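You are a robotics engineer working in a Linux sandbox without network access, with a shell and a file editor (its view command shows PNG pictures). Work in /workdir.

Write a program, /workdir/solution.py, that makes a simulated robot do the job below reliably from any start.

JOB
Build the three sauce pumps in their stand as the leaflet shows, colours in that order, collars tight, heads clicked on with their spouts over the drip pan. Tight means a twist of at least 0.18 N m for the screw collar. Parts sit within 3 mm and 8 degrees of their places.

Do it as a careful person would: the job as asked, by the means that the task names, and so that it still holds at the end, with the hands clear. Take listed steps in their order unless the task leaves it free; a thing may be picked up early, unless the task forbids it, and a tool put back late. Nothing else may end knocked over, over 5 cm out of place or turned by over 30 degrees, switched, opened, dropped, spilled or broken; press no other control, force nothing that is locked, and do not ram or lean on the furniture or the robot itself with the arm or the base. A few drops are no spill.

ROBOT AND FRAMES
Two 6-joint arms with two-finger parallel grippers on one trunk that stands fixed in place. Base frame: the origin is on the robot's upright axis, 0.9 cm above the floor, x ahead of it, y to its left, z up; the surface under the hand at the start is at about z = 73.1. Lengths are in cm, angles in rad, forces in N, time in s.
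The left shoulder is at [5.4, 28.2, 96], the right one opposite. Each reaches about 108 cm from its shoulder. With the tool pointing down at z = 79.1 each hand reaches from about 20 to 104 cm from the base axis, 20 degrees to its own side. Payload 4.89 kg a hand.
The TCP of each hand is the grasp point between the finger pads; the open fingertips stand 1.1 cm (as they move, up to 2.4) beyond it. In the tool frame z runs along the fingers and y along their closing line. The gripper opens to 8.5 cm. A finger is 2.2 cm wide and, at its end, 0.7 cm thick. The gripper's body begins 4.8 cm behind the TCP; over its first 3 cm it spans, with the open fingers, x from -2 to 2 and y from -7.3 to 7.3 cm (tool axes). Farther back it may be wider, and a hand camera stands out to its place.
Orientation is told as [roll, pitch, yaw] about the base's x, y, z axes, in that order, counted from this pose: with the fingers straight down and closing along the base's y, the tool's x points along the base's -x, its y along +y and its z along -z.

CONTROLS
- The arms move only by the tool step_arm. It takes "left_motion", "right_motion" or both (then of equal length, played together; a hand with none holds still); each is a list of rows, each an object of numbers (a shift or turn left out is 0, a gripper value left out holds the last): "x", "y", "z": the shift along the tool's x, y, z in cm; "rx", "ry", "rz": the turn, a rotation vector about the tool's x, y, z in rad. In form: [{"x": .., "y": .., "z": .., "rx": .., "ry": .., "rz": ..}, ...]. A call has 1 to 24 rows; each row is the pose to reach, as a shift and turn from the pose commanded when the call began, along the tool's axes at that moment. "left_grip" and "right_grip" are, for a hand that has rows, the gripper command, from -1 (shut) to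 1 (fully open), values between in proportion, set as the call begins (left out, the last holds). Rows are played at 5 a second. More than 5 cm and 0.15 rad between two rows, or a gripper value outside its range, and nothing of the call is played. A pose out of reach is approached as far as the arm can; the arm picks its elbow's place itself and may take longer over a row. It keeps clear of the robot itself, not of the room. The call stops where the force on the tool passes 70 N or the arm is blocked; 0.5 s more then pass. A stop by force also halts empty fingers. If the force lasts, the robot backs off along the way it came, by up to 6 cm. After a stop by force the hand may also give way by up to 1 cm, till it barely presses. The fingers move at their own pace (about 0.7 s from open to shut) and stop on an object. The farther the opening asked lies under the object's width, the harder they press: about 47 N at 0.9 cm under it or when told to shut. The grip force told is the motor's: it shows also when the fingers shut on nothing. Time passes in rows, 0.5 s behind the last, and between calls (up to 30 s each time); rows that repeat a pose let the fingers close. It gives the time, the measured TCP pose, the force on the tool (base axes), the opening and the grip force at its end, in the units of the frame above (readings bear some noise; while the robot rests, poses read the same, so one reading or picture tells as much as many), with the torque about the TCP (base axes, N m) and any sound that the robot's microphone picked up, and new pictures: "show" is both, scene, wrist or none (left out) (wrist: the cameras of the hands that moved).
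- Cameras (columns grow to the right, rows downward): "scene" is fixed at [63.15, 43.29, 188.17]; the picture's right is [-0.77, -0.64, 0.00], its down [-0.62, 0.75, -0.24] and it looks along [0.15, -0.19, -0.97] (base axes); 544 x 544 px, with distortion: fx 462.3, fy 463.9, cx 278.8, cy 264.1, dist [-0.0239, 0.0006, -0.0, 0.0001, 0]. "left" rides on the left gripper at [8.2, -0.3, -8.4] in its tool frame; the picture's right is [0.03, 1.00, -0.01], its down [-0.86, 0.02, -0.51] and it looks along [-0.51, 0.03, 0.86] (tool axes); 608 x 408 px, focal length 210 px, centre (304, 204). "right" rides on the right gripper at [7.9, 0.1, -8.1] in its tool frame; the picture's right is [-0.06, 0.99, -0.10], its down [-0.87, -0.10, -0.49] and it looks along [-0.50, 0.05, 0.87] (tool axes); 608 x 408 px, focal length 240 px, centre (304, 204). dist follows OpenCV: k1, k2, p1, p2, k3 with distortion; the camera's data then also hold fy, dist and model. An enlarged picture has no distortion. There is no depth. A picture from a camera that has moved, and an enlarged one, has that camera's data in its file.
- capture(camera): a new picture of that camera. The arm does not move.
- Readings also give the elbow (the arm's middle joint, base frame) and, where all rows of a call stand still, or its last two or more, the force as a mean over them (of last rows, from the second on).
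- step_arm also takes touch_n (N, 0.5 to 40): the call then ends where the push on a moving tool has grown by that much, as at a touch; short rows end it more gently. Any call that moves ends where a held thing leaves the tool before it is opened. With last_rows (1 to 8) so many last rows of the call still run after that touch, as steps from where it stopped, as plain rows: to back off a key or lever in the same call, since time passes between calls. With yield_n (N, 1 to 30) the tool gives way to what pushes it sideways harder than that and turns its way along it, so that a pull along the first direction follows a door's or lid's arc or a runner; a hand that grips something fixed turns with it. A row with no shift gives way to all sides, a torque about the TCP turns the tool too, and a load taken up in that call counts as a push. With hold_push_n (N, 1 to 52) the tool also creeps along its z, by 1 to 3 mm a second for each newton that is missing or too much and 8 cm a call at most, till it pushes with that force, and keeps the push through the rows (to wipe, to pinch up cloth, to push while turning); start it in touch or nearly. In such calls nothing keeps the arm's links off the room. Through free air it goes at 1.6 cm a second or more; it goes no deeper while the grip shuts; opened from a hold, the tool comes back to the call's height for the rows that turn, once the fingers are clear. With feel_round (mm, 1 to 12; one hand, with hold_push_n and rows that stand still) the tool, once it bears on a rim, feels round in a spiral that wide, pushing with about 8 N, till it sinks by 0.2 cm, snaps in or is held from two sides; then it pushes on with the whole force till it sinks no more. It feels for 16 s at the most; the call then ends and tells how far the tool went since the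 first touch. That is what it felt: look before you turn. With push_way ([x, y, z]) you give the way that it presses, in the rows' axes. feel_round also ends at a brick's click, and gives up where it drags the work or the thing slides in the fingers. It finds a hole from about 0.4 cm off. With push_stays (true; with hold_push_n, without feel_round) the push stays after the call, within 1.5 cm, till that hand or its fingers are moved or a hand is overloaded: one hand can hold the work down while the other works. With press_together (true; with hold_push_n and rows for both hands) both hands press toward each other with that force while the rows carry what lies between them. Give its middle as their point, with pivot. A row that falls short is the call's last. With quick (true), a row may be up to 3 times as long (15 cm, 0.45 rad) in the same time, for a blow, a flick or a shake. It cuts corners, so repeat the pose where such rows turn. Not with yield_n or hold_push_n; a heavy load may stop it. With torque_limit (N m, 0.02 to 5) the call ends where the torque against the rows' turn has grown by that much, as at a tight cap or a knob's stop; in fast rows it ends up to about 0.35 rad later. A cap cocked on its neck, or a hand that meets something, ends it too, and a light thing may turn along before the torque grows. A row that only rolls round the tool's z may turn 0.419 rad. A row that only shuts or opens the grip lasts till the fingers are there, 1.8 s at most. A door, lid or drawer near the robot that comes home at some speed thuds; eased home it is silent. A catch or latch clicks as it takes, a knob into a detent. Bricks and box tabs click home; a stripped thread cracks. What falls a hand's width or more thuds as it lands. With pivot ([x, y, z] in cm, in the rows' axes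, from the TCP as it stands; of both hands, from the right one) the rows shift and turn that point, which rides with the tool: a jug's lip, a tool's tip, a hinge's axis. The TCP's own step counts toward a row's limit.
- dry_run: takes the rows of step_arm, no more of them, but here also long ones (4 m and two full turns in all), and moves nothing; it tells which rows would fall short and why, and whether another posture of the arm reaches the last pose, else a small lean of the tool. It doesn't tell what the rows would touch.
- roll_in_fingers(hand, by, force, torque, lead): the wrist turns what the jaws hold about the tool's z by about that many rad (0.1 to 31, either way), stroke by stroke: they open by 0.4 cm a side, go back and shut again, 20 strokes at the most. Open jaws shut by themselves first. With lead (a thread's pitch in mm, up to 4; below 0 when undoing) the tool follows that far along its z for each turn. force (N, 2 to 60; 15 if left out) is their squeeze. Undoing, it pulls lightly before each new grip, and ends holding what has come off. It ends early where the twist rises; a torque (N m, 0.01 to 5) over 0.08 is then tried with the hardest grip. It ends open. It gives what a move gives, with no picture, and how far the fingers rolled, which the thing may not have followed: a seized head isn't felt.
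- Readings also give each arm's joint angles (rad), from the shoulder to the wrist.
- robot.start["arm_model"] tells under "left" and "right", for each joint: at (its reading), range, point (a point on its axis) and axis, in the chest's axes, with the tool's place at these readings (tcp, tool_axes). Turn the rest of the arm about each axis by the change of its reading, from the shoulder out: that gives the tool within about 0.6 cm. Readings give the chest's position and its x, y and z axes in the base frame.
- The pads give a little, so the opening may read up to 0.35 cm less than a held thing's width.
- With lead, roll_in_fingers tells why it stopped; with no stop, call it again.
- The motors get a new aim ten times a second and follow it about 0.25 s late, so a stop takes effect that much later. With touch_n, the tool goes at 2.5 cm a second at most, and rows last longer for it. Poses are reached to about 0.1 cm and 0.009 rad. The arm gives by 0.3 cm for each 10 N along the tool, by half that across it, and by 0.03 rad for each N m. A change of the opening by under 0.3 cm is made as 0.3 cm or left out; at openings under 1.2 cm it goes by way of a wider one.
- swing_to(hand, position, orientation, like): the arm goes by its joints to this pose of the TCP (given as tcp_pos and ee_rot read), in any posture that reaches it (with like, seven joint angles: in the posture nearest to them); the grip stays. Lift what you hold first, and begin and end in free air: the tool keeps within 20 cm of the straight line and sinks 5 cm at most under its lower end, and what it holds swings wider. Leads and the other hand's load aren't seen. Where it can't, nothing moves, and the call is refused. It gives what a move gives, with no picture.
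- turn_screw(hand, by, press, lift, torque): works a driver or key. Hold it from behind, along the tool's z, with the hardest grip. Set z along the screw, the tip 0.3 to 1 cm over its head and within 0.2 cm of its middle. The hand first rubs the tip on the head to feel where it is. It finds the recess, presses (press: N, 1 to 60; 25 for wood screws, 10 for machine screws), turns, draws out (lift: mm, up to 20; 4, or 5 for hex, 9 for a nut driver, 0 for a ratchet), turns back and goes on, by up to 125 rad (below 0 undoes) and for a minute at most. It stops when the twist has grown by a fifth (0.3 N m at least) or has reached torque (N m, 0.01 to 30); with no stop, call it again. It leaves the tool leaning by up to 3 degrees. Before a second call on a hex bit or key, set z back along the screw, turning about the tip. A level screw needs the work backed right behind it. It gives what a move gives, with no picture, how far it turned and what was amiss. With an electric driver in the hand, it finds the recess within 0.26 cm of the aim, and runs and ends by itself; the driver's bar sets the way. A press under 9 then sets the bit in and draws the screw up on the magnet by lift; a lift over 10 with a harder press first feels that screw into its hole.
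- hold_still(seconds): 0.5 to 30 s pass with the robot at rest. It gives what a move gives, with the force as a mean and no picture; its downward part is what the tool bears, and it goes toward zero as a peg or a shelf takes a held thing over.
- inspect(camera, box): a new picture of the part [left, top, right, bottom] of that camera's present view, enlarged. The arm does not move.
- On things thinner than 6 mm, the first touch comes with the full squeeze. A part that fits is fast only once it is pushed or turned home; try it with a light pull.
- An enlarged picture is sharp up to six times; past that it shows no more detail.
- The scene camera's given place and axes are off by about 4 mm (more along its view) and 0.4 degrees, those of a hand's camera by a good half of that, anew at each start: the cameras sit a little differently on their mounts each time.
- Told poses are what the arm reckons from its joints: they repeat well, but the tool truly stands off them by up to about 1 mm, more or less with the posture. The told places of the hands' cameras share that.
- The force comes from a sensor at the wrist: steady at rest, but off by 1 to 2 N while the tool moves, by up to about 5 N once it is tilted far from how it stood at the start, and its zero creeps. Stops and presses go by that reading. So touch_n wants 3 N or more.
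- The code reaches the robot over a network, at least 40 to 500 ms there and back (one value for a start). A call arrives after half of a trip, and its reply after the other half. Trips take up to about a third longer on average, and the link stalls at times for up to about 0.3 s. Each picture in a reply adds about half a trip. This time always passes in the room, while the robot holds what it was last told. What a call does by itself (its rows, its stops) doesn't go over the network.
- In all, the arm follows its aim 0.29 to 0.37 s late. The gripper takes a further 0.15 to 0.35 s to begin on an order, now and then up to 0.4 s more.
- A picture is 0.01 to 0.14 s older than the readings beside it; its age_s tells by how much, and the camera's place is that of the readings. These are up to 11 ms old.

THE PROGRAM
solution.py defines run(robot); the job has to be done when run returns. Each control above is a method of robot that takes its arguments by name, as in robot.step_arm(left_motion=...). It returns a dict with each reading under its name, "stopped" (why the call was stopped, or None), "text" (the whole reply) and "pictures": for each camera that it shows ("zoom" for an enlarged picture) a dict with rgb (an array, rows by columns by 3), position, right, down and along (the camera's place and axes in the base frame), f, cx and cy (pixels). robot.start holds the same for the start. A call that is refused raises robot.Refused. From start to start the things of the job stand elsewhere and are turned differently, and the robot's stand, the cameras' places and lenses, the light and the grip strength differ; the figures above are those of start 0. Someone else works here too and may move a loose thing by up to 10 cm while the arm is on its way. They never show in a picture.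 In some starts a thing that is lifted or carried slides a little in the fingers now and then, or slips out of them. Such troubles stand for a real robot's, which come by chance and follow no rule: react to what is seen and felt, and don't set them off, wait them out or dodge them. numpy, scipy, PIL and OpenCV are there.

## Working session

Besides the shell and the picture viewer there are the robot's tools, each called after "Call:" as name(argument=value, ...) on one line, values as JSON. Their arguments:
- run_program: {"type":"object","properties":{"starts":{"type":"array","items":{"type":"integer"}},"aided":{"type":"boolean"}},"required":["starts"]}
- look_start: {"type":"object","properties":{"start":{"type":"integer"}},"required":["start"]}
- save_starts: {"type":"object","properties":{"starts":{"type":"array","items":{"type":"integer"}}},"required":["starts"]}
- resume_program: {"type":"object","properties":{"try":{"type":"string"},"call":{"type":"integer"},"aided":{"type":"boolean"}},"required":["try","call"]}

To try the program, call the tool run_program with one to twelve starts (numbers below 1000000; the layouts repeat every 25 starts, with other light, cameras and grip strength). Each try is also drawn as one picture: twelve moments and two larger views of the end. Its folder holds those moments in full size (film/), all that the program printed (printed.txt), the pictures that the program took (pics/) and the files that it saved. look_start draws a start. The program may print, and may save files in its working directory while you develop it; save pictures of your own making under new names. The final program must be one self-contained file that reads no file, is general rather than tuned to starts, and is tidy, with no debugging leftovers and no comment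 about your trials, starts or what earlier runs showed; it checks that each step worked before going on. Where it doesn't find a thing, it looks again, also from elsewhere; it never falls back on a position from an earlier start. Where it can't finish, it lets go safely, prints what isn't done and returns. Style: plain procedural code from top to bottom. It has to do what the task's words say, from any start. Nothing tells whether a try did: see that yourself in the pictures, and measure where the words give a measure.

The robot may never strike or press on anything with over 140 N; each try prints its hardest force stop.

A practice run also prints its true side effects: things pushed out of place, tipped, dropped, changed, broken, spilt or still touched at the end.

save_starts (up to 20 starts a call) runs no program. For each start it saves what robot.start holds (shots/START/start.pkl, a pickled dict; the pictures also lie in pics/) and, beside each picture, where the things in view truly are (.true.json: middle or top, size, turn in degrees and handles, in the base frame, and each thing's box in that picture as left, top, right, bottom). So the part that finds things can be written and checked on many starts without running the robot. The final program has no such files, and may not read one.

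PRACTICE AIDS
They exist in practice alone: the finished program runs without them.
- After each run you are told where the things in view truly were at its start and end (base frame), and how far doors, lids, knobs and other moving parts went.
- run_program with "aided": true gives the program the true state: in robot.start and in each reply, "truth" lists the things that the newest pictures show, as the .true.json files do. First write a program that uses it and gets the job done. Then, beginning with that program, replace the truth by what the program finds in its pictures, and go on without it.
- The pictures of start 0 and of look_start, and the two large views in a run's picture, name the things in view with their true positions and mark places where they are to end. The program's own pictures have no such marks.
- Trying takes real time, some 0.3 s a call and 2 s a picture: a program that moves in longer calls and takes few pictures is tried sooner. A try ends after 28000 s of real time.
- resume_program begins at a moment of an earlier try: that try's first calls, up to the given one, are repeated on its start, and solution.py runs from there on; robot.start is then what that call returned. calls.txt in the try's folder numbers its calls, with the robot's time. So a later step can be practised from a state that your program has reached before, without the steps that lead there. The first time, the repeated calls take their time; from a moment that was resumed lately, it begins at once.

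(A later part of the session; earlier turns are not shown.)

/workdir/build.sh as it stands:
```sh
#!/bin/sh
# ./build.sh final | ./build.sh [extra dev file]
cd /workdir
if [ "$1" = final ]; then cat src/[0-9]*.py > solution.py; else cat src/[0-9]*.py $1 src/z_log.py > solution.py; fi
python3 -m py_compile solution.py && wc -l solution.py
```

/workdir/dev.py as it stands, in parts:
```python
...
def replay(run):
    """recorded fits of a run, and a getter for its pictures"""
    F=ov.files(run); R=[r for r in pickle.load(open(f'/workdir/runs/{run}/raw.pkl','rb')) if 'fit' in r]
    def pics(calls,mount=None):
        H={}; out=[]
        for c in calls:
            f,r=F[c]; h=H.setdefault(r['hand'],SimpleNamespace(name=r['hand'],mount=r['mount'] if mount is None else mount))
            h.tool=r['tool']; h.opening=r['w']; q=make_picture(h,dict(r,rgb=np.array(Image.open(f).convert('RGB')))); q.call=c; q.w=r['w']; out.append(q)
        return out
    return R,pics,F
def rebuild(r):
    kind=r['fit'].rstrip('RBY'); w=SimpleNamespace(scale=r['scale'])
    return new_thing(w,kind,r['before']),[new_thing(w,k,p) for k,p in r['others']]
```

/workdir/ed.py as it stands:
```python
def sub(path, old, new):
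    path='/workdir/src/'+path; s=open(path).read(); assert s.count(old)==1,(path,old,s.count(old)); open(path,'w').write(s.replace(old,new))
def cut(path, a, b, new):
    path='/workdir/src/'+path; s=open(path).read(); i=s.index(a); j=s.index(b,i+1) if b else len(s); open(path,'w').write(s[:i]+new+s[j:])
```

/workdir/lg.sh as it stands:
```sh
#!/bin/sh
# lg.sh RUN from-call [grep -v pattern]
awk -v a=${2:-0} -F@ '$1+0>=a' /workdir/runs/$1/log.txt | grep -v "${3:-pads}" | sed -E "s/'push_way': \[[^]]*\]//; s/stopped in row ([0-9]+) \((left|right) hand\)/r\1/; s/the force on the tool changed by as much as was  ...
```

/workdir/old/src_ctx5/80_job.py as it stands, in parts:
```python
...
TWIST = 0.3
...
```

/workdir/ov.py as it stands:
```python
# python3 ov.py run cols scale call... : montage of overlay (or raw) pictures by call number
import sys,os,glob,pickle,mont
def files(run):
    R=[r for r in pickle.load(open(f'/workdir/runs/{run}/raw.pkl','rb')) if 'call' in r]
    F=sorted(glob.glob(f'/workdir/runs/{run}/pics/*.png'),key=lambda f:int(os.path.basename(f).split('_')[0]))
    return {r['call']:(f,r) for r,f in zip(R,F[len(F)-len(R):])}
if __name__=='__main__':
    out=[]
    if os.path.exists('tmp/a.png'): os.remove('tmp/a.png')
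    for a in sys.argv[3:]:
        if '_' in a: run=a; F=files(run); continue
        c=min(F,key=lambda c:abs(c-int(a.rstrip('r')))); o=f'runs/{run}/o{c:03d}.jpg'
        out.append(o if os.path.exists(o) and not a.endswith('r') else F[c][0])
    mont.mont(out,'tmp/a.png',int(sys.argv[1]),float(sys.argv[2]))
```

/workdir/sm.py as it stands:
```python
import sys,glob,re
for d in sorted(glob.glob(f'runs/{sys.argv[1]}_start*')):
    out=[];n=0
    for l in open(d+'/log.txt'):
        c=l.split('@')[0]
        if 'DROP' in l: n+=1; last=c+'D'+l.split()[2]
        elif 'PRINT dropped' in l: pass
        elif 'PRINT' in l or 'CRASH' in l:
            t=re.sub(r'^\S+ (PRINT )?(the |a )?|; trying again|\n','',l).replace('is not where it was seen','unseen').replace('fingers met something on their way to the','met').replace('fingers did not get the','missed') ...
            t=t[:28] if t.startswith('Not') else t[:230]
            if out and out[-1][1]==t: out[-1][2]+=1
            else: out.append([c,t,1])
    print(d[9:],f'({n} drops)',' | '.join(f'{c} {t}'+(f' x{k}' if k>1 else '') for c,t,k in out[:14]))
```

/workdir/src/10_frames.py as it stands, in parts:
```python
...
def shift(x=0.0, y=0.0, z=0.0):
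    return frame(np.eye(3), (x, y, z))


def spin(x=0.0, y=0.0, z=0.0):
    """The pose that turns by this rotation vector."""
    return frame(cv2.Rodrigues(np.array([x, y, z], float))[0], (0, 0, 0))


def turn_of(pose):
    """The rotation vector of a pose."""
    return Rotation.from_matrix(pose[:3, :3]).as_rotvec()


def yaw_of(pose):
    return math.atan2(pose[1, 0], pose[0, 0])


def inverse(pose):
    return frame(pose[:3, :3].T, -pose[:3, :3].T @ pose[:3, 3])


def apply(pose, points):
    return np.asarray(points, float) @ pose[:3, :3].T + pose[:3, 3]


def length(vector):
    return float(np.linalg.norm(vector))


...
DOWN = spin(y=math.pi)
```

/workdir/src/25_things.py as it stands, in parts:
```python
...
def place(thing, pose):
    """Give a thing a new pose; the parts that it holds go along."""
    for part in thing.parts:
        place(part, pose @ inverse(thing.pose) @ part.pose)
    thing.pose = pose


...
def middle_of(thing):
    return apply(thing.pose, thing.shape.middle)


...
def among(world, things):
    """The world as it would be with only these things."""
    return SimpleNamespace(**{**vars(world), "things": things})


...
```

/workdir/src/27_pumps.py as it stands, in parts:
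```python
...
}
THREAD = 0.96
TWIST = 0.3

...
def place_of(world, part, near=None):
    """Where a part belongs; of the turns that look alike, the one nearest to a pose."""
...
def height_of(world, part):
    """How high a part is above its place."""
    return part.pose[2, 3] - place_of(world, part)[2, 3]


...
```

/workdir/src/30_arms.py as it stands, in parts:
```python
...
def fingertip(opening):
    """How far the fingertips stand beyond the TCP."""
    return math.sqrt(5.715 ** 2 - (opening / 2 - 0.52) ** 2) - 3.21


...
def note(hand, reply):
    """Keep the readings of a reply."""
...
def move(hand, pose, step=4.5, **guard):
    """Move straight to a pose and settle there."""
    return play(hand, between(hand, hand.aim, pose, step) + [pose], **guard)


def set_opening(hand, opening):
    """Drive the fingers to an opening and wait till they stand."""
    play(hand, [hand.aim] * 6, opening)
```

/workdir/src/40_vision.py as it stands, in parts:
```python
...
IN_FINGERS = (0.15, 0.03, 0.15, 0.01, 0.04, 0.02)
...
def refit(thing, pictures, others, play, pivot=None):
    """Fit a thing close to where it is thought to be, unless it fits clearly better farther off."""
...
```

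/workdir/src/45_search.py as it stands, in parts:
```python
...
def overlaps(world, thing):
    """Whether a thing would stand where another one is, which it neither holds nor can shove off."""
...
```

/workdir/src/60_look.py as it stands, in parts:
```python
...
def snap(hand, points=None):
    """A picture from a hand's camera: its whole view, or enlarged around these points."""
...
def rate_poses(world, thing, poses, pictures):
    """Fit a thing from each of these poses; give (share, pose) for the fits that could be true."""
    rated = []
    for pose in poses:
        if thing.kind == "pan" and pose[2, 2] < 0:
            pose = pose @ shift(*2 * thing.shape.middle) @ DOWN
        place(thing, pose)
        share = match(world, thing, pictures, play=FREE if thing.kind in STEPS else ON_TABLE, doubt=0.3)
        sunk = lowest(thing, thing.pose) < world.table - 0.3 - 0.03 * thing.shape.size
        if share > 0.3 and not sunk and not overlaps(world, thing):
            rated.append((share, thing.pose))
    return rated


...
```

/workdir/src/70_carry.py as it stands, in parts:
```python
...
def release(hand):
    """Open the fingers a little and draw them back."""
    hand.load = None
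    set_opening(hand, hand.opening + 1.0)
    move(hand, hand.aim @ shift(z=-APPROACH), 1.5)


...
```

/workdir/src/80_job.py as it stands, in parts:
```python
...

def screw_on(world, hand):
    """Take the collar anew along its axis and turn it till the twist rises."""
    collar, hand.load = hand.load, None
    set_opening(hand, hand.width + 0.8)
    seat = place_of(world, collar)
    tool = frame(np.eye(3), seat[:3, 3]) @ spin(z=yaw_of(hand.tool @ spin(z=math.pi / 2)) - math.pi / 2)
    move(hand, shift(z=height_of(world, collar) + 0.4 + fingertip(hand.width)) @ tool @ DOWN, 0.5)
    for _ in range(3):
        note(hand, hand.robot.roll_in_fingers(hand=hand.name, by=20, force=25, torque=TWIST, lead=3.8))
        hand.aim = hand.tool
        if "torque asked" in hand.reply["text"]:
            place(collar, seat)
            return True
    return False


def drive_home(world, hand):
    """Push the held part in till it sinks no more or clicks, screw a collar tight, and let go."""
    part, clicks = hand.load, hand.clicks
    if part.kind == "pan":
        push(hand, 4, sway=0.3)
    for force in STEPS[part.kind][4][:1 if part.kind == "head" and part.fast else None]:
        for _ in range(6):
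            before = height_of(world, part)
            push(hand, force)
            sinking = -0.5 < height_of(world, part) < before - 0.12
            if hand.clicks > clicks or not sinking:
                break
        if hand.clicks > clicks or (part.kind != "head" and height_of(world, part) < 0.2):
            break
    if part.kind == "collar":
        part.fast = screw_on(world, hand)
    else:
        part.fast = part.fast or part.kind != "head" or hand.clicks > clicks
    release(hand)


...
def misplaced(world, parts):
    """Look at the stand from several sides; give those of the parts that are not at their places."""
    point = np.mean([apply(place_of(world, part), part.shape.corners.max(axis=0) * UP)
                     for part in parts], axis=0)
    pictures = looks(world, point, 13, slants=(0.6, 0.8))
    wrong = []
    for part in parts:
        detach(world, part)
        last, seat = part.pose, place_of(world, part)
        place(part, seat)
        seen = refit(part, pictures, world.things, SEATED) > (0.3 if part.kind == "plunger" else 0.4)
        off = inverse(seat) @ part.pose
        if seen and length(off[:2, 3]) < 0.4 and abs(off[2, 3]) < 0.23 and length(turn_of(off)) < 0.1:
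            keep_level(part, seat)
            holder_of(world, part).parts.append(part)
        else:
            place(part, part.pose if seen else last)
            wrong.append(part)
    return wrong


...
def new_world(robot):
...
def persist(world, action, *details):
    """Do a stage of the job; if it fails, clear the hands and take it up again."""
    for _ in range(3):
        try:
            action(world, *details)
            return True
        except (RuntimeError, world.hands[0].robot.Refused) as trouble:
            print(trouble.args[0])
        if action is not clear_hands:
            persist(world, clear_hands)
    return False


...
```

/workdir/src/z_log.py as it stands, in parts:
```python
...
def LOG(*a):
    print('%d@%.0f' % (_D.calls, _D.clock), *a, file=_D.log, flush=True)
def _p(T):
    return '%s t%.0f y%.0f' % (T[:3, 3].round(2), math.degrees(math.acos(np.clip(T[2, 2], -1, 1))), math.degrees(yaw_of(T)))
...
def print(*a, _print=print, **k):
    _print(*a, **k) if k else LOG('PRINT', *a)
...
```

```bash
cd /workdir && grep "fingers rolled: [01]\." runs/0{1,2}*_start*/log.txt | sed -E "s/\{[^}]*\}//; s/ +/ /g; s/runs.//; s/.log.txt//" | cut -c1-140; echo; grep -h "fingers rolled: 1[0-9]" runs/020_start*/log.txt | sed -E "s/\{[^}]*\}//; s/ +/ /g" | cut -c1-110 | head -30
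```

```text
013_start0:327@889 ~ [73.54, 9.8, 86.77] F [-0.3, 0.6, 0.6] M [-0.06, -0.07, -0.04] w 5.92 fingers rolled: 0.017 | strokes: 2 | stopped: the
013_start0:413@1191 ~ [73.49, 2.04, 86.8] F [-0.5, -0.8, 0.8] M [0.12, -0.09, -0.01] w 6.0 fingers rolled: 0.105 | strokes: 2 | stopped: the
014_start1:429@1379 ~ [87.37, 18.13, 85.93] F [0.3, 0.0, -0.6] M [-0.02, 0.05, -0.01] w 6.08 fingers rolled: 0.314 | strokes: 2 | stopped: t
017_start52:609@1971 ~ [81.51, 25.41, 87.44] F [-0.8, 0.4, -0.7] M [-0.05, -0.05, 0.01] w 5.89 fingers rolled: 0.122 | strokes: 2 | stopped:
017_start76:781@2689 ~ [87.28, 18.12, 86.05] F [-0.6, -0.4, 1.1] M [0.05, -0.07, -0.02] w 5.89 fingers rolled: 0.017 | strokes: 2 | stopped:
020_start100:719@2362 ~ [79.72, 10.24, 86.51] F [-0.6, -0.4, -0.4] M [0.06, -0.12, 0.0] w 5.91 fingers rolled: 1.763 | strokes: 3 | stopped:
020_start100:763@2517 ~ [79.67, 10.25, 86.53] F [0.1, -0.6, -0.6] M [0.07, 0.02, -0.01] w 5.91 fingers rolled: 0.14 | strokes: 2 | stopped: 
020_start102:861@2859 ~ [81.32, 25.38, 87.38] F [0.2, 0.7, 0.9] M [-0.13, 0.05, 0.01] w 5.81 fingers rolled: 0.017 | strokes: 2 | stopped: t
020_start106:666@2117 ~ [87.49, 16.6, 87.42] F [-0.9, -0.1, 0.5] M [0.03, -0.14, 0.0] w 5.88 fingers rolled: 0.733 | strokes: 2 | stopped: t

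662@2124 ~ [79.56, 25.75, 85.83] F [-0.5, 0.0, -0.2] M [-0.01, -0.08, 0.0] w 6.05 fingers rolled: 14.312 | str
679@2237 ~ [79.57, 17.96, 86.03] F [-0.3, -0.4, -0.3] M [0.05, -0.06, 0.0] w 5.97 fingers rolled: 14.137 | str
807@2713 ~ [79.62, 10.25, 85.81] F [-0.5, -0.2, -0.4] M [0.01, -0.1, 0.01] w 6.05 fingers rolled: 11.537 | str
781@2480 ~ [81.41, 25.51, 87.97] F [0.0, 0.3, 0.3] M [-0.06, 0.0, 0.0] w 5.78 fingers rolled: 13.928 | strokes
798@2594 ~ [81.39, 17.95, 87.45] F [0.5, 0.8, 0.0] M [-0.16, 0.08, -0.02] w 5.84 fingers rolled: 13.736 | stro
815@2703 ~ [81.45, 10.46, 87.32] F [0.5, 0.2, 1.2] M [-0.05, 0.07, -0.01] w 5.84 fingers rolled: 13.736 | stro
524@1546 ~ [81.44, 27.51, 87.43] F [0.2, -0.6, 0.1] M [0.08, 0.02, 0.0] w 5.84 fingers rolled: 10.873 | stroke
541@1639 ~ [81.38, 20.01, 87.46] F [0.0, -0.7, 0.0] M [0.1, 0.0, 0.0] w 5.72 fingers rolled: 10.577 | strokes:
558@1733 ~ [81.39, 12.49, 87.53] F [0.2, -0.6, -0.3] M [0.09, 0.02, 0.01] w 5.76 fingers rolled: 10.489 | stro
516@1496 ~ [85.31, 25.63, 86.18] F [-0.2, -0.2, 0.5] M [0.0, -0.02, -0.02] w 5.85 fingers rolled: 11.345 | str
533@1591 ~ [85.28, 18.04, 86.16] F [0.1, -0.9, 1.2] M [0.11, 0.02, -0.02] w 5.8 fingers rolled: 11.345 | strok
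550@1687 ~ [85.3, 10.57, 86.03] F [0.0, -0.2, 0.6] M [-0.01, 0.01, -0.01] w 5.85 fingers rolled: 11.345 | stro
683@2227 ~ [89.45, 27.98, 86.51] F [0.4, 0.1, -0.4] M [0.0, 0.03, 0.03] w 5.95 fingers rolled: 11.17 | strokes
714@2377 ~ [89.41, 20.26, 86.54] F [0.6, -0.1, -0.8] M [0.04, 0.05, 0.03] w 6.0 fingers rolled: 11.519 | strok
568@1738 ~ [87.44, 31.69, 86.8] F [-0.4, -0.1, 0.3] M [0.04, -0.07, 0.01] w 5.75 fingers rolled: 12.636 | stro
611@1922 ~ [87.52, 24.1, 86.73] F [0.0, 0.0, 0.0] M [0.03, -0.01, 0.01] w 5.88 fingers rolled: 12.462 | stroke
711@2329 ~ [87.47, 16.49, 86.56] F [-0.5, 0.2, 0.4] M [0.0, -0.08, 0.01] w 5.88 fingers rolled: 12.339 | strok
644@1924 ~ [81.44, 21.62, 86.62] F [0.1, -0.6, 0.4] M [0.09, 0.09, -0.02] w 6.02 fingers rolled: 11.414 | stro
830@2586 ~ [81.26, 6.33, 86.81] F [-1.1, -1.7, 0.1] M [0.29, -0.11, 0.0] w 5.79 fingers rolled: 12.078 | strok
518@1594 ~ [83.37, 11.7, 86.37] F [0.1, -0.3, -0.4] M [0.04, 0.0, -0.01] w 5.96 fingers rolled: 15.289 | strok
722@2315 ~ [83.54, -3.86, 86.43] F [-0.1, 0.7, -1.5] M [-0.11, -0.01, -0.02] w 5.92 fingers rolled: 15.586 | s
```

```bash
cd /workdir && cp -r src old/src_ctx7 && python3 - <<'E'
from ed import *
sub('src/60_look.py','''        if share > 0.3 and not sunk and not overlaps(world, thing):
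''','''        rivals = [other for other in world.things if share < 0.68 or other.tint == thing.tint]
        if share > 0.3 and not sunk and not overlaps(among(world, rivals), thing):
''')
sub('src/80_job.py','''        if seen and length(off[:2, 3]) < 0.4 and abs(off[2, 3]) < 0.23 and length(turn_of(off)) < 0.1:
''','''        if (seen and length(off[:2, 3]) < 0.4 and length(turn_of(off)) < 0.1
                and abs(off[2, 3]) < (0.32 if part.kind == "pan" else 0.23)):
''')
sub('src/80_job.py','''        except (RuntimeError, world.hands[0].robot.Refused) as trouble:
''','''        except (RuntimeError, ValueError, cv2.error, world.hands[0].robot.Refused) as trouble:
''')
E
cat > src/x9.py <<'E'
def run(robot):
    world = new_world(robot); hand = world.hands[0]; top = hand.tool
    LOG('start', _p(top))
    note(hand, robot.roll_in_fingers(hand='left', by=-4, force=25, lead=-3.8)); hand.aim = hand.tool
    LOG('undone', _p(hand.tool), hand.opening); snap(hand)
    set_opening(hand, 4.9)
    move(hand, shift(z=0.1) @ top, 0.5); snap(hand)
    for _ in range(2):
        note(hand, robot.roll_in_fingers(hand='left', by=20, force=25, torque=TWIST, lead=3.8)); hand.aim = hand.tool
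        LOG('done', _p(hand.tool), hand.opening)
    release(hand)
E
./build.sh src/x9.py; sed -n '716,722p' runs/020_start100/calls.txt | cut -c1-150
```

```text
2210 solution.py
716 2340.5 s step_arm
717 2343.4 s step_arm
718 2344.9 s step_arm
719 2362.3 s roll_in_fingers
720 2364.6 s step_arm
721 2366.6 s step_arm
722 2371.2 s step_armTraceback (most recent call last):
  File "<stdin>", line 2, in <module>
  File "/workdir/ed.py", line 2, in sub
    path='/workdir/src/'+path; s=open(path).read(); assert s.count(old)==1,(path,old,s.count(old)); open(path,'w').write(s.replace(old,new))
                                 ~~~~^^^^^^
FileNotFoundError: [Errno 2] No such file or directory: '/workdir/src/src/60_look.py'
```

```bash
cd /workdir && python3 - <<'E'
from ed import *
sub('60_look.py','''        if share > 0.3 and not sunk and not overlaps(world, thing):
''','''        rivals = [other for other in world.things if share < 0.68 or other.tint == thing.tint]
        if share > 0.3 and not sunk and not overlaps(among(world, rivals), thing):
''')
sub('80_job.py','''        if seen and length(off[:2, 3]) < 0.4 and abs(off[2, 3]) < 0.23 and length(turn_of(off)) < 0.1:
''','''        if (seen and length(off[:2, 3]) < 0.4 and length(turn_of(off)) < 0.1
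                and abs(off[2, 3]) < (0.32 if part.kind == "pan" else 0.23)):
''')
sub('80_job.py','''        except (RuntimeError, world.hands[0].robot.Refused) as trouble:
''','''        except (RuntimeError, ValueError, cv2.error, world.hands[0].robot.Refused) as trouble:
''')
E
./build.sh src/x9.py; OMP_NUM_THREADS=1 timeout 500 python3 t12.py 020_start105:533
```

```text
2212 solution.py
start105 533 collar 0.74 [83.8  7.8 74.5] t26 7s | was [85.94 28.03 73.69] t0 y-90
```

Call:
resume_program(try="020_start100", call=719)

```text
start 100: the program ran to its end; ended at 2489 s after 12 calls; force stops 0; side effects: none; picture: runs/021_start100/film.png
truly, at the start (base frame, cm): pump stand middle [90.2, 24.9, 75.5], turned 123.0 degrees; pump bottle middle [73.8, 72.5, 78.5], turned 102.0 degrees; pump barrel middle [106.5, 48.8, 74.1], turned 92.0 degrees; pump plunger middle [94.0, 61.5, 77.2], turned 73.0 degrees; name plate middle [95.6, -13.0, 75.7], turned -76.0 degrees; pump bottle middle [72.3, 53.9, 78.5], turned 16.0 degrees; pump barrel middle [79.6, 59.5, 74.1], turned 140.0 degrees; pump plunger middle [91.9, 56.6, 77.2], turned 16.0 degrees; name plate middle [92.5, -14.5, 75.7], turned -75.0 degrees; pump bottle middle [71.8, 40.8, 78.5], turned -34.0 degrees; pump barrel middle [82.5, 45.8, 74.1], turned -178.0 degrees; pump plunger middle [89.8, 51.7, 77.2], turned 37.0 degrees; name plate middle [89.3, -15.4, 75.7], turned -75.0 degrees; drip pan middle [71.1, 23.9, 74.1], turned -93.0 degrees; screw collar middle [64.9, -1.9, 74.6], turned -111.0 degrees; pump head middle [91.1, 5.5, 74.4], turned 80.0 degrees
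truly, at the end (base frame, cm): pump stand middle [76.1, 18.0, 75.5], turned -90.0 degrees; pump bottle middle [79.5, 25.8, 79.2], turned 90.0 degrees; pump plunger middle [79.6, 10.3, 86.3], turned -105.0 degrees; name plate middle [76.0, 25.7, 77.6], turned -90.0 degrees; pump bottle middle [79.5, 18.0, 79.2], turned 0.0 degrees; pump barrel middle [79.5, 18.0, 80.7], turned -166.0 degrees; pump plunger middle [79.5, 18.0, 86.3], turned -163.0 degrees; name plate middle [76.0, 18.0, 77.6], turned 90.0 degrees; pump bottle middle [79.6, 10.3, 79.2], turned 0.0 degrees; name plate middle [76.0, 10.3, 77.6], turned -90.0 degrees; drip pan middle [71.9, 18.1, 74.8], turned -89.0 degrees; screw collar middle [79.5, 25.8, 84.9], turned -136.0 degrees; pump head middle [91.1, 5.5, 74.4], turned 80.0 degrees; screw collar middle [79.5, 18.0, 84.9], turned -103.0 degrees; pump head middle [98.5, -4.4, 74.4], turned 39.0 degrees; screw collar middle [79.6, 10.3, 84.9], turned 156.0 degrees
```

```bash
cd /workdir && W=220 ./lg.sh 021_start100 0 | head -20
```

```text
2@0 start [79.72 10.21 86.53] t180 y116
3@2383 ~ {hand: left, by: -4, force: 25, lead: -3.8} [79.58, 10.39, 87.23] F [-0.2, -0.1, -0.5] M [0.01, -0.03, -0.01] w 3.97 fingers rolled: -3.508 | strokes: 3 | stopped: it has come off its thread and is still held
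3@2383 undone [79.58 10.39 87.23] t180 y-44 3.97
9@2471 ~ {hand: left, by: 20, force: 25, torque: 0.3, lead: 3.8} [79.58, 10.32, 85.99] F [-0.1, -0.4, -0.2] M [0.07, -0.05, -0.01] w 6.05 fingers rolled: 14.783 | strokes: 8 | stopped: the twist at the wrist rose to the 
9@2471 done [79.58 10.32 85.99] t180 y168 6.05
10@2485 ~ {hand: left, by: 20, force: 25, torque: 0.3, lead: 3.8} [79.58, 10.32, 86.0] F [-0.3, 0.1, 0.0] M [-0.02, -0.07, -0.01] w 5.91 fingers rolled: 0.017 | strokes: 2 | stopped: the twist at the wrist rose to the to
10@2485 done [79.58 10.32 86. ] t180 y162 5.91
12@2489 cpu 2
```

```bash
cd /workdir && python3 - <<'E'
from ed import *
cut('80_job.py','def screw_on(world, hand):','def drive_home(world, hand):','''def twirl(hand, by, **limit):
    """Turn a collar along its thread; give how far that went, or None if the twist did not rise."""
    note(hand, hand.robot.roll_in_fingers(hand=hand.name, by=by, force=25,
                                          lead=math.copysign(10 * PITCH, by), **limit))
    hand.aim, text = hand.tool, hand.reply["text"]
    return float(text.partition("fingers rolled:")[2].split()[0]) if "torque asked" in text else None


def screw_on(world, hand):
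    """Take the collar anew along its axis and turn it tight; back it off if it jams too high."""
    collar, hand.load = hand.load, None
    seat, height = place_of(world, collar), height_of(world, collar)
    tool = shift(*seat[:3, 3]) @ spin(z=yaw_of(hand.tool @ spin(z=math.pi / 2)) - math.pi / 2) @ DOWN
    for _ in range(3):
        set_opening(hand, hand.width + 0.8)
        move(hand, shift(z=height + 0.4 + fingertip(hand.width)) @ tool, 0.5)
        turned = twirl(hand, 30, torque=TWIST)
        if turned is not None and height - PITCH * turned / math.tau < 0.4:
            place(collar, seat)
            return True
        twirl(hand, -8)
    return False


''')
sub('27_pumps.py','THREAD = 0.96\n','THREAD, PITCH = 0.96, 0.38\n')
E
cat ed.py; sed -n 44,76p src/80_job.py; grep -h "fingers rolled: 15.0[12]" runs/0{1,2}*_start*/log.txt | cut -c1-200
```

```text
def sub(path, old, new):
    path='/workdir/src/'+path; s=open(path).read(); assert s.count(old)==1,(path,old,s.count(old)); open(path,'w').write(s.replace(old,new))
def cut(path, a, b, new):
    path='/workdir/src/'+path; s=open(path).read(); i=s.index(a); j=s.index(b,i+1) if b else len(s); open(path,'w').write(s[:i]+new+s[j:])
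def push(hand, force, sway=0.0, **feeling):
    """Push the load straight down with a force, going twice round a circle if it is to sway."""
    way = [float(part) for part in -hand.aim[2, :3]]
    circle = [shift(*point) @ hand.aim for point in ring(sway, 0, sides=9) if sway]
    play(hand, 2 * circle + [hand.aim] * (4 if sway else 8), hold_push_n=force, push_way=way, **feeling)


def twirl(hand, by, **limit):
    """Turn a collar along its thread; give how far that went, or None if the twist did not rise."""
    note(hand, hand.robot.roll_in_fingers(hand=hand.name, by=by, force=25,
                                          lead=math.copysign(10 * PITCH, by), **limit))
    hand.aim, text = hand.tool, hand.reply["text"]
    return float(text.partition("fingers rolled:")[2].split()[0]) if "torque asked" in text else None


def screw_on(world, hand):
    """Take the collar anew along its axis and turn it tight; back it off if it jams too high."""
    collar, hand.load = hand.load, None
    seat, height = place_of(world, collar), height_of(world, collar)
    tool = shift(*seat[:3, 3]) @ spin(z=yaw_of(hand.tool @ spin(z=math.pi / 2)) - math.pi / 2) @ DOWN
    for _ in range(3):
        set_opening(hand, hand.width + 0.8)
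        move(hand, shift(z=height + 0.4 + fingertip(hand.width)) @ tool, 0.5)
        turned = twirl(hand, 30, torque=TWIST)
        if turned is not None and height - PITCH * turned / math.tau < 0.4:
            place(collar, seat)
            return True
        twirl(hand, -8)
    return False


def drive_home(world, hand):
    """Push the held part in till it sinks no more or clicks, screw a collar tight, and let go."""
428@1356    ~ {'hand': 'left', 'by': 20, 'force': 25, 'torque': 0.3, 'lead': 3.8} [87.37, 18.12, 85.91] F [-0.6, -0.6, -0.4] M [0.09, -0.08, -0.02] w 6.08 fingers rolled: 15.01 | strokes: 6
780@2665    ~ {'hand': 'left', 'by': 20, 'force': 25, 'torque': 0.3, 'lead': 3.8} [87.31, 18.14, 86.02] F [-1.1, -1.0, 0.9] M [0.13, -0.14, 0.01] w 5.89 fingers rolled: 15.027 | strokes: 8
```

```bash
cd /workdir && python3 - <<'E'
from ed import *
cut('80_job.py','def twirl(hand','def screw_on','''def twirl(hand, by, **limit):
    """Turn a collar along its thread till it stops or comes off; give how far it has sunk by that."""
    turned = 0.0
    for _ in range(3):
        note(hand, hand.robot.roll_in_fingers(hand=hand.name, by=by, force=25,
                                              lead=math.copysign(10 * PITCH, by), **limit))
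        hand.aim = hand.tool
        turned += float(hand.reply["text"].partition("fingers rolled:")[2].split()[0])
        if "stopped:" in hand.reply["text"]:
            break
    return PITCH * turned / math.tau


''')
sub('80_job.py','''        turned = twirl(hand, 30, torque=TWIST)
        if turned is not None and height - PITCH * turned / math.tau < 0.4:
''','''        if height - twirl(hand, 20, torque=TWIST) < 0.4 and "torque asked" in hand.reply["text"]:
''')
E
./build.sh; awk 'length>105' src/[0-9]*.py | wc -l; awk 'length>100' src/[0-9]*.py | wc -l
```

```text
2213 solution.py
4
26
```

Call:
run_program(starts=[125,126,127,128,130,132,133,134,135,137])

```text
start 125: the simulator could not run this start; take another

start 126: the simulator could not run this start; take another

start 127: the simulator could not run this start; take another

start 128: the simulator could not run this start; take another

start 130: the simulator could not run this start; take another

start 132: the simulator could not run this start; take another

start 133: the simulator could not run this start; take another

start 134: the simulator could not run this start; take another

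start 135: the simulator could not run this start; take another

start 137: the simulator could not run this start; take another
```

```bash
cd /workdir; ls -d runs/02[1-9]*; ls runs/022_start125 2>/dev/null | head; df -h . | tail -1; du -sh runs; free -g | head -2; python3 -c "import solution; print('loads', solution.run)"
```

```text
runs/021_start100
runs/022_start125
runs/022_start126
runs/022_start127
runs/022_start128
runs/022_start130
runs/022_start132
runs/022_start133
runs/022_start134
runs/022_start135
runs/022_start137
c061.pkl
c106.pkl
c156.pkl
c198.pkl
c248.pkl
c324.pkl
c375.pkl
log.txt
o005.jpg
o008.jpg
/dev/vda        252G  5.8G   76G   8% /
4.4G	runs
               total        used        free      shared  buff/cache   available
Mem:               3           0           3           0           0           3
loads <function run at 0x7f3eec32f560>
```

```bash
cd /workdir && for d in runs/022_start*; do echo $d $(stat -c %y $d/log.txt | cut -c12-19) $(stat -c %y $d/o005.jpg | cut -c12-19) $(tail -1 $d/log.txt | cut -c1-120); done; dmesg 2>/dev/null | tail -5; ps aux --sort=-rss | head -5 | cut -c1-150; python3 sm.py 022
```

```text
runs/022_start125 19:45:04 19:12:25 426@1515 fit barrel 0.69 d [ 0.03 -0.01 0. ] 0.0deg [79.59 10.29 75.19] t0 y60
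runs/022_start126 19:44:56 19:13:15 385@1408 grasped w 3.07/3.00
runs/022_start127 19:44:07 19:12:25 402@1367 pushed 14 1.11 F15 clicks 1
runs/022_start128 19:45:05 19:14:04 447@1355 grasped w 2.96/2.92
runs/022_start130 19:44:33 19:12:24 447@1426 cpu 133
runs/022_start132 19:45:02 19:13:15 461@1453 fit collar 0.53 d [-0. 0.01 0. ] 0.0deg [85.43 15.72 85.56] t0 y60
runs/022_start133 19:44:57 19:12:23 506@1506 pushed 20 0.22 F17 clicks 2
runs/022_start134 19:45:01 19:13:59 451@1449 pushed 14 0.76 F14 clicks 0
runs/022_start135 19:44:55 19:13:15 431@1473 pushed 14 1.43 F14 clicks 1
runs/022_start137 19:45:03 19:13:15 459@1468 fit headY 0.84 d [0. 0. 0.] 0.0deg [103.74 -15.58 74.38] t1 y-4 hue 0.85/0.84
USER       PID %CPU %MEM    VSZ   RSS TTY      STAT START   TIME COMMAND
root         1  0.4  0.3  66516 14088 ?        S<Ll 09:14   2:53 /process_api --firecracker-init --addr 0.0.0.0:2024 --max-ws-buffer-size 32768 --bloc
agent    21481  0.0  0.1   7112  4236 ?        R    19:45   0:00 ps aux --sort=-rss
agent      449  0.0  0.0   6208  3652 ?        Ss   09:14   0:00 bash /dev/fd/3
start125 (0 drops) 163 pan slipped
start126 (0 drops) 
start127 (0 drops) 
start128 (0 drops) 
start130 (0 drops) 447 The three pumps are built.
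start132 (0 drops) 280 barrel unseen
start133 (0 drops) 222 pan slipped
start134 (0 drops) 
start135 (0 drops) 
start137 (0 drops) 226 barrel slipped | 393 collar is not home | 447 head askew
```

```bash
cd /workdir && W=170 ./lg.sh 022_start137 340 "pads\|  fit\| fit " | grep "seat\|rolled\|lowered\|PRINT\|PLAN\|held\|found\|state" | sed -E "s/\{[^}]*\}//" | head -40
```

```text
340@938 PLAN collar 1s [69.2 -12.96 74.34] t0 y0 left w4.1 take [69.2 -12.96 77.12] t180 y150 leave [85.69 23.85 87.64] t180 y165 
349@960 held collar 0.72 d [-0. -0.03 -0.07] 0.2deg [85.73 23.84 94.6 ] t0 y16
351@969 lowered collar 0.99
355@1042 ~  [85.57, 23.77, 87.23] F [0.2, -0.1, 0.0] M [0.03, 0.05, 0.02] w 5.92 fingers rolled: 14.05 | strokes: 7
357@1046 PLAN collar 0s [68.86 -2.66 74.34] t0 y0 left w4.1 take [68.86 -2.66 77.12] t180 y150 leave [85.56 16.04 87.64] t180 y150 
365@1065 held collar 0.73 d [-0. -0.05 -0.06] 0.3deg [85.6 16.01 94.47] t1 y1
367@1074 lowered collar 0.99
371@1157 ~  [85.59, 16.01, 87.2] F [0.1, -0.3, -0.7] M [0.03, 0.02, 0.03] w 6.0 fingers rolled: 14.957 | strokes: 8
373@1161 PLAN collar 1s [90. -16.98 74.34] t0 y-1 left w4.1 take [89.27 -16.54 76.89] t150 y149 leave [84.77 8.16 87.41] t150 y179 
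381@1181 held collar 0.52 d [-0.02 -0.03 -0.05] 0.6deg [85.63 8.1 94.54] t0 y29
383@1190 lowered collar 0.97
387@1263 ~  [85.56, 8.1, 87.23] F [0.3, -0.5, -0.3] M [0.09, 0.04, 0.04] w 6.12 fingers rolled: 14.504 | strokes: 7
393@1276 seat collar 0.45 d [-0.08 -0.07 -0.03] 0.2deg [85.52 8.06 84.83] t0 y30
393@1276 seat collar 0.52 d [-0.14 -0.02 -0.04] 0.9deg [85.51 15.97 84.82] t0 y1
393@1276 seat collar 0.38 d [-0.08 0.04 -0.02] 0.0deg [85.62 23.87 84.84] t0 y15
393@1276 PRINT a collar is not home; trying again
407@1316 found again stand [82.05 15.98 74.34] t0 y-90
421@1359 found again collar [85.63 23.88 84.87] t1 y-91
421@1359 PLAN collar 1s [85.63 23.88 84.87] t1 y-91 left w4.1 take [85.15 23.88 87.59] t164 y179 leave [85.19 23.96 87.58] t165 y165 
431@1402 ~  [85.63, 23.86, 87.2] F [0.0, -0.6, -0.7] M [0.08, 0.03, 0.03] w 6.0 fingers rolled: 0.017 | strokes: 2 
437@1413 seat collar 0.60 d [-0.05 -0.06 -0.04] 0.3deg [85.52 8.07 84.82] t0 y30
437@1413 seat collar 0.64 d [-0.09 -0.03 -0.06] 0.3deg [85.51 15.96 84.81] t0 y2
437@1413 seat collar 0.51 d [0.03 0.03 -0.03] 0.0deg [85.64 23.87 84.83] t0 y-90
438@1414 PLAN headY 3s [103.73 -15.64 74.34] t0 y5 right w3.0 take [103.12 -16.52 77.08] t135 y-125 leave [84.99 -2.37 77.08] t135 y-160 VIA
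447@1440 held headY 0.28 d [-0.17 0.07 0.07] 4.0deg [86.17 -1.82 76.89] t4 y-32 hue 0.83/0.84
447@1440 PRINT the head is askew in the fingers; trying again
447@1440 state [84.99 -2.49 79.58] t135 y-160 F [-0.5 2. 1.4] M [-0.18, 0.08, -0.2] w 3.08 
```

```bash
cd /workdir && python3 - <<'E'
import cv2,numpy as np,glob
fs=[f for f in sorted(glob.glob('runs/022_start137/o4*.jpg')) if 438<int(f[-7:-4])<450]
print(fs)
cv2.imwrite('tmp/a.png',np.hstack([cv2.resize(cv2.imread(f),(608,408)) for f in fs]))
E
W=170 ./lg.sh 022_start137 438 | head -8
```

```text
['runs/022_start137/o441.jpg', 'runs/022_start137/o447.jpg']
438@1414 == checkpoint head
438@1414 PLAN headY 3s [103.73 -15.64 74.34] t0 y5 right w3.0 take [103.12 -16.52 77.08] t135 y-125 leave [84.99 -2.37 77.08] t135 y-160 VIA
441@1427 fit headY 0.69 d [-0.14 -0.05 0.04] 1.1deg [103.6 -15.69 74.38] t0 y6 hue 0.92/0.84
444@1435 grasped w 3.08/3.05
447@1440 held headY 0.28 d [-0.17 0.07 0.07] 4.0deg [86.17 -1.82 76.89] t4 y-32 hue 0.83/0.84
447@1440 PRINT the head is askew in the fingers; trying again
447@1440 state [84.99 -2.49 79.58] t135 y-160 F [-0.5 2. 1.4] M [-0.18, 0.08, -0.2] w 3.08 
452@1453 FIND AGAIN headY
```

View /workdir/tmp/a.png

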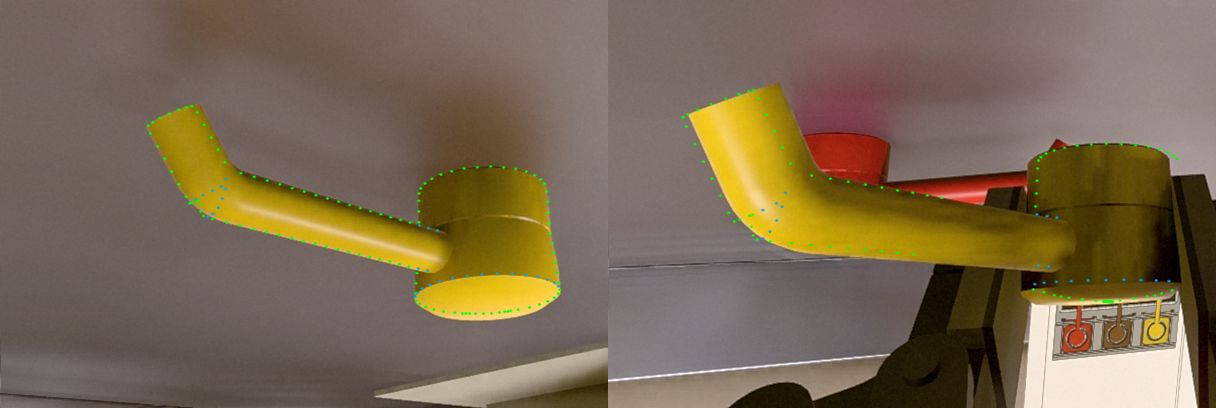

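```bash
cd /workdir && ls runs/022_start137 | grep -v jpg | head -20; ls runs/022_start130 | grep -v "jpg\|^c"; grep -h " held head" runs/0{14,15,16,17,20,22}_start*/log.txt | awk '{print $4}' | sort -n | awk '{a[NR]=$1} END{print NR; for(i=1;i<=12;i++) printf "%s ",a[i]; print "median",a[int(NR/2)]}'; grep -h " held head" runs/0{14,15,16,17,20,22}_start*/log.txt | sed -E 's/.*\] ([0-9.]+)deg.*/\1/' | sort -n | tail -15 | tr '\n' ' '
```

```text
c061.pkl
c095.pkl
c140.pkl
c159.pkl
c204.pkl
c289.pkl
c340.pkl
c438.pkl
log.txt
pics
printed.txt
solution.py
log.txt
pics
printed.txt
raw.pkl
solution.py
169
0.28 0.39 0.40 0.40 0.49 0.51 0.52 0.53 0.57 0.58 0.59 0.62 median 0.78
3.0 3.3 3.3 3.8 4.0 4.2 4.2 4.2 4.2 4.5 5.2 5.4 5.5 5.7 7.5 
```

```bash
cd /workdir && export OMP_NUM_THREADS=1 && cat > t15.py <<'E'
from dev import *
import os
for d in sorted(glob.glob('runs/01[4-7]_start*')+glob.glob('runs/02[02]_start*')):
    if not os.path.exists(d+'/raw.pkl'): continue
    R,pics,F=replay(d[5:])
    for r in R:
        if r['held'] and r['share']<0.56 and r['fit'].startswith(('head','plate','pan','bottle')):
            P=pics(r['calls'],r['mount']); t,_=rebuild(r); tool=P[0].tool; out=[]
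            for play in (IN_FINGERS,(0.15,0.1,0.15,0.04,0.04,0.04)):
                place(t,r['before']); s=refit(t,P,[t],play,tool)
                dd=(middle_of(t)-apply(r['before'],t.shape.middle))@tool[:3,:3]; rot=np.degrees(turn_of(t.pose@inverse(r['before'])))
                out.append('%.2f %s %s'%(s,dd.round(2),rot.round(0)))
            print(d[5:],r['calls'],r['fit'],' | '.join(out).replace('  ',' '),flush=True)
E
timeout 550 python3 t15.py | head -60
```

```text
014_start1 [476] headY 0.53 [ 0.02 -0.21 -0.37] [ 1. -2. -5.] | 0.58 [ 0.07 -0.21 -0.45] [ 4. -2. -5.]
017_start10 [939] headY 0.40 [-0.16 0.06 -0.11] [-0. -1. 0.] | 0.70 [-0.13 0.02 -0.18] [ 1. -1. -1.]
017_start52 [664] headB 0.51 [ 0.09 0.03 -0.11] [-1. 1. 1.] | 0.57 [ 0.19 0.05 -0.22] [-0. 2. -3.]
017_start52 [720] headB 0.52 [ 0.09 -0.  0.13] [ 1. -1. -0.] | 0.53 [ 0.09 -0.  0.13] [ 1. -1. 0.]
```

```bash
cd /workdir && export OMP_NUM_THREADS=1 && grep -H " held \(head\|plate\|pan\|bottle\|barrel\|collar\|plunger\)\w* 0\.[0-4]" runs/0{14,15,16,17,20,22}_start*/log.txt | sed -E 's/runs.//; s/.log.txt//; s/ +/ /g' | cut -c1-90 | head -50; time (timeout 300 python3 t15.py >/dev/null)
```

```text
014_start5:395@1216 held collar 0.49 d [ 0.01 -0.05 -0. ] 0.8deg [89.36 20.21 93.76] t1 y2
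017_start10:939@2715 held headY 0.40 d [-0.16 0.06 -0.11] 1.2deg [86.14 -6. 76.45] t1 y-89
022_start132:459@1451 held headB 0.39 d [-0.08 0.03 0.05] 1.7deg [85.58 16.03 95.19] t2 y-
022_start132:461@1453 held headB 0.49 d [-0.04 -0.05 0.05] 5.5deg [85.55 15.61 95.21] t3 y
022_start134:77@233 held pan 0.39 d [0.04 0.03 0.13] 0.4deg [82. 47.94 77.09] t0 y-120
022_start135:414@1426 held headY 0.40 d [-0.14 -0.02 -0.06] 2.8deg [86.17 -5.98 76.53] t3 
022_start137:447@1440 held headY 0.28 d [-0.17 0.07 0.07] 4.0deg [86.17 -1.82 76.89] t4 y-
real	0m0.725s
user	0m0.677s
sys	0m0.048s
```

```bash
cd /workdir && python3 - <<'E'
import cv2,numpy as np,glob
fs=['runs/022_start132/o459.jpg','runs/022_start132/o461.jpg','runs/022_start134/o077.jpg','runs/022_start135/o414.jpg']
I=[cv2.resize(cv2.imread(f),(608,408)) for f in fs]
cv2.imwrite('tmp/a.png',np.vstack([np.hstack(I[:2]),np.hstack(I[2:])]))
E
W=170 ./lg.sh 022_start132 448 | head -12; cat ov.py | head -20; ls runs/022_start132/pics | tail -4; cat runs/022_start132/pics/$(ls runs/022_start132/pics | grep json | tail -1)
```

```text
448@1423 ~ {hold_push_n: 20, } [85.59, 23.7, 94.18] F [-1.7, 0.9, 19.0] M [-0.1, 0.11, 0.01] w 3.12 heard: snap
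448@1423 pushed 20 0.22 F19 clicks 1
450@1428 PLAN headB 0s [100.27 3.92 74.96] t0 y-109 right w3.1 take [99.27 3.54 77.71] t135 y-159 leave [84.74 15.25 93.74] t135 y-141 
453@1437 fit headB 0.68 d [-0.08 -0.09 0.01] 0.3deg [100.19 3.83 74.97] t0 y-109 hue 0.47/0.45
456@1445 grasped w 3.12/3.07
459@1451 held headB 0.39 d [-0.08 0.03 0.05] 1.7deg [85.58 16.03 95.19] t2 y-90 hue 0.49/0.45
459@1451 fit collar 0.57 d [-0.13 -0.22 -0. ] 0.0deg [85.43 15.71 85.56] t0 y60
461@1453 held headB 0.49 d [-0.04 -0.05 0.05] 5.5deg [85.55 15.61 95.21] t3 y-86 hue 0.48/0.45
461@1453 fit collar 0.53 d [-0. 0.01 0. ] 0.0deg [85.43 15.72 85.56] t0 y60
# python3 ov.py run cols scale call... : montage of overlay (or raw) pictures by call number
import sys,os,glob,pickle,mont
def files(run):
    R=[r for r in pickle.load(open(f'/workdir/runs/{run}/raw.pkl','rb')) if 'call' in r]
    F=sorted(glob.glob(f'/workdir/runs/{run}/pics/*.png'),key=lambda f:int(os.path.basename(f).split('_')[0]))
    return {r['call']:(f,r) for r,f in zip(R,F[len(F)-len(R):])}
if __name__=='__main__':
    out=[]
    if os.path.exists('tmp/a.png'): os.remove('tmp/a.png')
    for a in sys.argv[3:]:
        if '_' in a: run=a; F=files(run); continue
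        c=min(F,key=lambda c:abs(c-int(a.rstrip('r')))); o=f'runs/{run}/o{c:03d}.jpg'
        out.append(o if os.path.exists(o) and not a.endswith('r') else F[c][0])
    mont.mont(out,'tmp/a.png',int(sys.argv[1]),float(sys.argv[2]))
513_zoom.json
513_zoom.png
515_zoom.json
515_zoom.png
{"position": [75.17, 7.79, 98.33], "right": [-0.6487, 0.7534, 0.1072], "down": [0.3391, 0.1601, 0.9271], "along": [0.6813, 0.6377, -0.3593], "f": 399.2, "cx": 295.2, "cy": 246.0, "age_s": 0.017}
```

View /workdir/tmp/a.png

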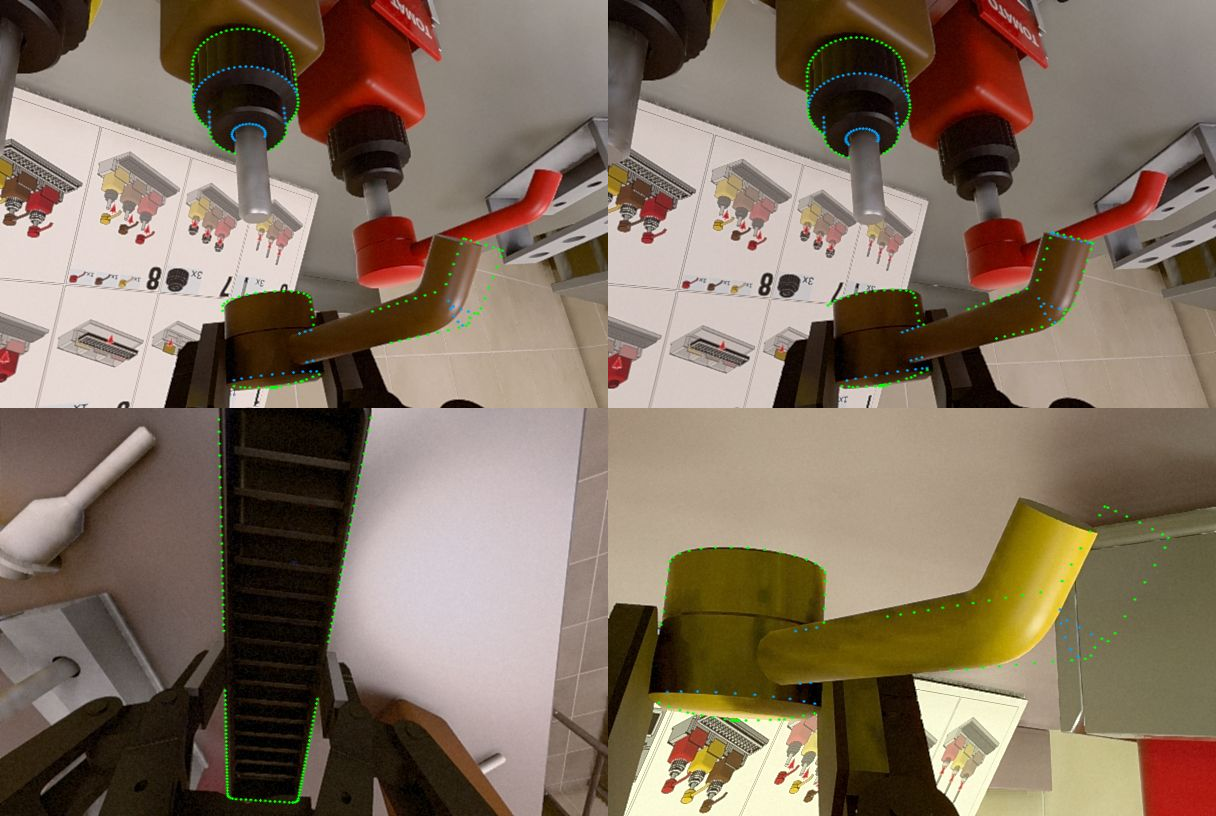

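```bash
cd /workdir && export OMP_NUM_THREADS=1 && cat > t15.py <<'E'
from dev import *
import os
SW=(0,0,0,0,0,0.15)
def A(t,P,tool): return refit(t,P,[t],IN_FINGERS,tool)
def B(t,P,tool):
    refit(t,P,[t],SW,t.pose); return refit(t,P,[t],IN_FINGERS,tool)
def C(t,P,tool):
    best=(-1,None); p0=t.pose
    for turn in (0,-.07,.07,-.14,.14):
        place(t,p0@spin(z=turn)); s=refit(t,P,[t],IN_FINGERS,tool)
        if s>best[0]+0.03: best=(s,t.pose)
    place(t,best[1]); return best[0]
res=[]; rng=np.random.default_rng(0)
for d in sorted(glob.glob('runs/01[4-7]_start*')+glob.glob('runs/02[02]_start*')):
    if not os.path.exists(d+'/raw.pkl'): continue
    R,pics,F=replay(d[5:])
    for r in R:
        if r['held'] and r['fit'].startswith(('head')):
            P=pics(r['calls'],r['mount']); t,_=rebuild(r); tool=P[0].tool; row=[]
            for pert in (0,rng.choice([-1,1])*rng.uniform(.05,.16)):
              for f in (A,B,C):
                place(t,r['before']@spin(z=pert)); s=f(t,P,tool); o=inverse(r['pose'])@t.pose
                row.append((s,length(o[:2,3]),abs(math.degrees(yaw_of(o))),math.degrees(math.acos(min(1,o[2,2])))))
            res.append(row)
res=np.array(res); print(len(res))
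for k,n in enumerate('A0 B0 C0 Ap Bp Cp'.split()): print(n,'share mean %.3f min %.2f n<.5 %d'%(res[:,k,0].mean(),res[:,k,0].min(),(res[:,k,0]<.5).sum()),'p90',np.percentile(res[:,k,1:],90,axis=0).round(2),'max',res[:,k,1:].max(0).round(2))
E
timeout 570 python3 t15.py
```

```text
151
A0 share mean 0.754 min 0.40 n<.5 1 p90 [0. 0. 0.] max [0.02 0.36 0.5 ]
B0 share mean 0.754 min 0.41 n<.5 1 p90 [0.04 0.48 0.7 ] max [0.2  4.57 3.11]
C0 share mean 0.758 min 0.40 n<.5 1 p90 [0.   0.01 0.03] max [0.26 4.41 3.6 ]
Ap share mean 0.695 min 0.07 n<.5 17 p90 [0.21 7.23 2.66] max [ 0.6  12.54  7.72]
Bp share mean 0.736 min 0.13 n<.5 7 p90 [0.1  1.29 1.12] max [ 0.51 12.54  3.15]
Cp share mean 0.757 min 0.41 n<.5 1 p90 [0.09 1.5  2.24] max [ 0.38 14.11  4.51]
```

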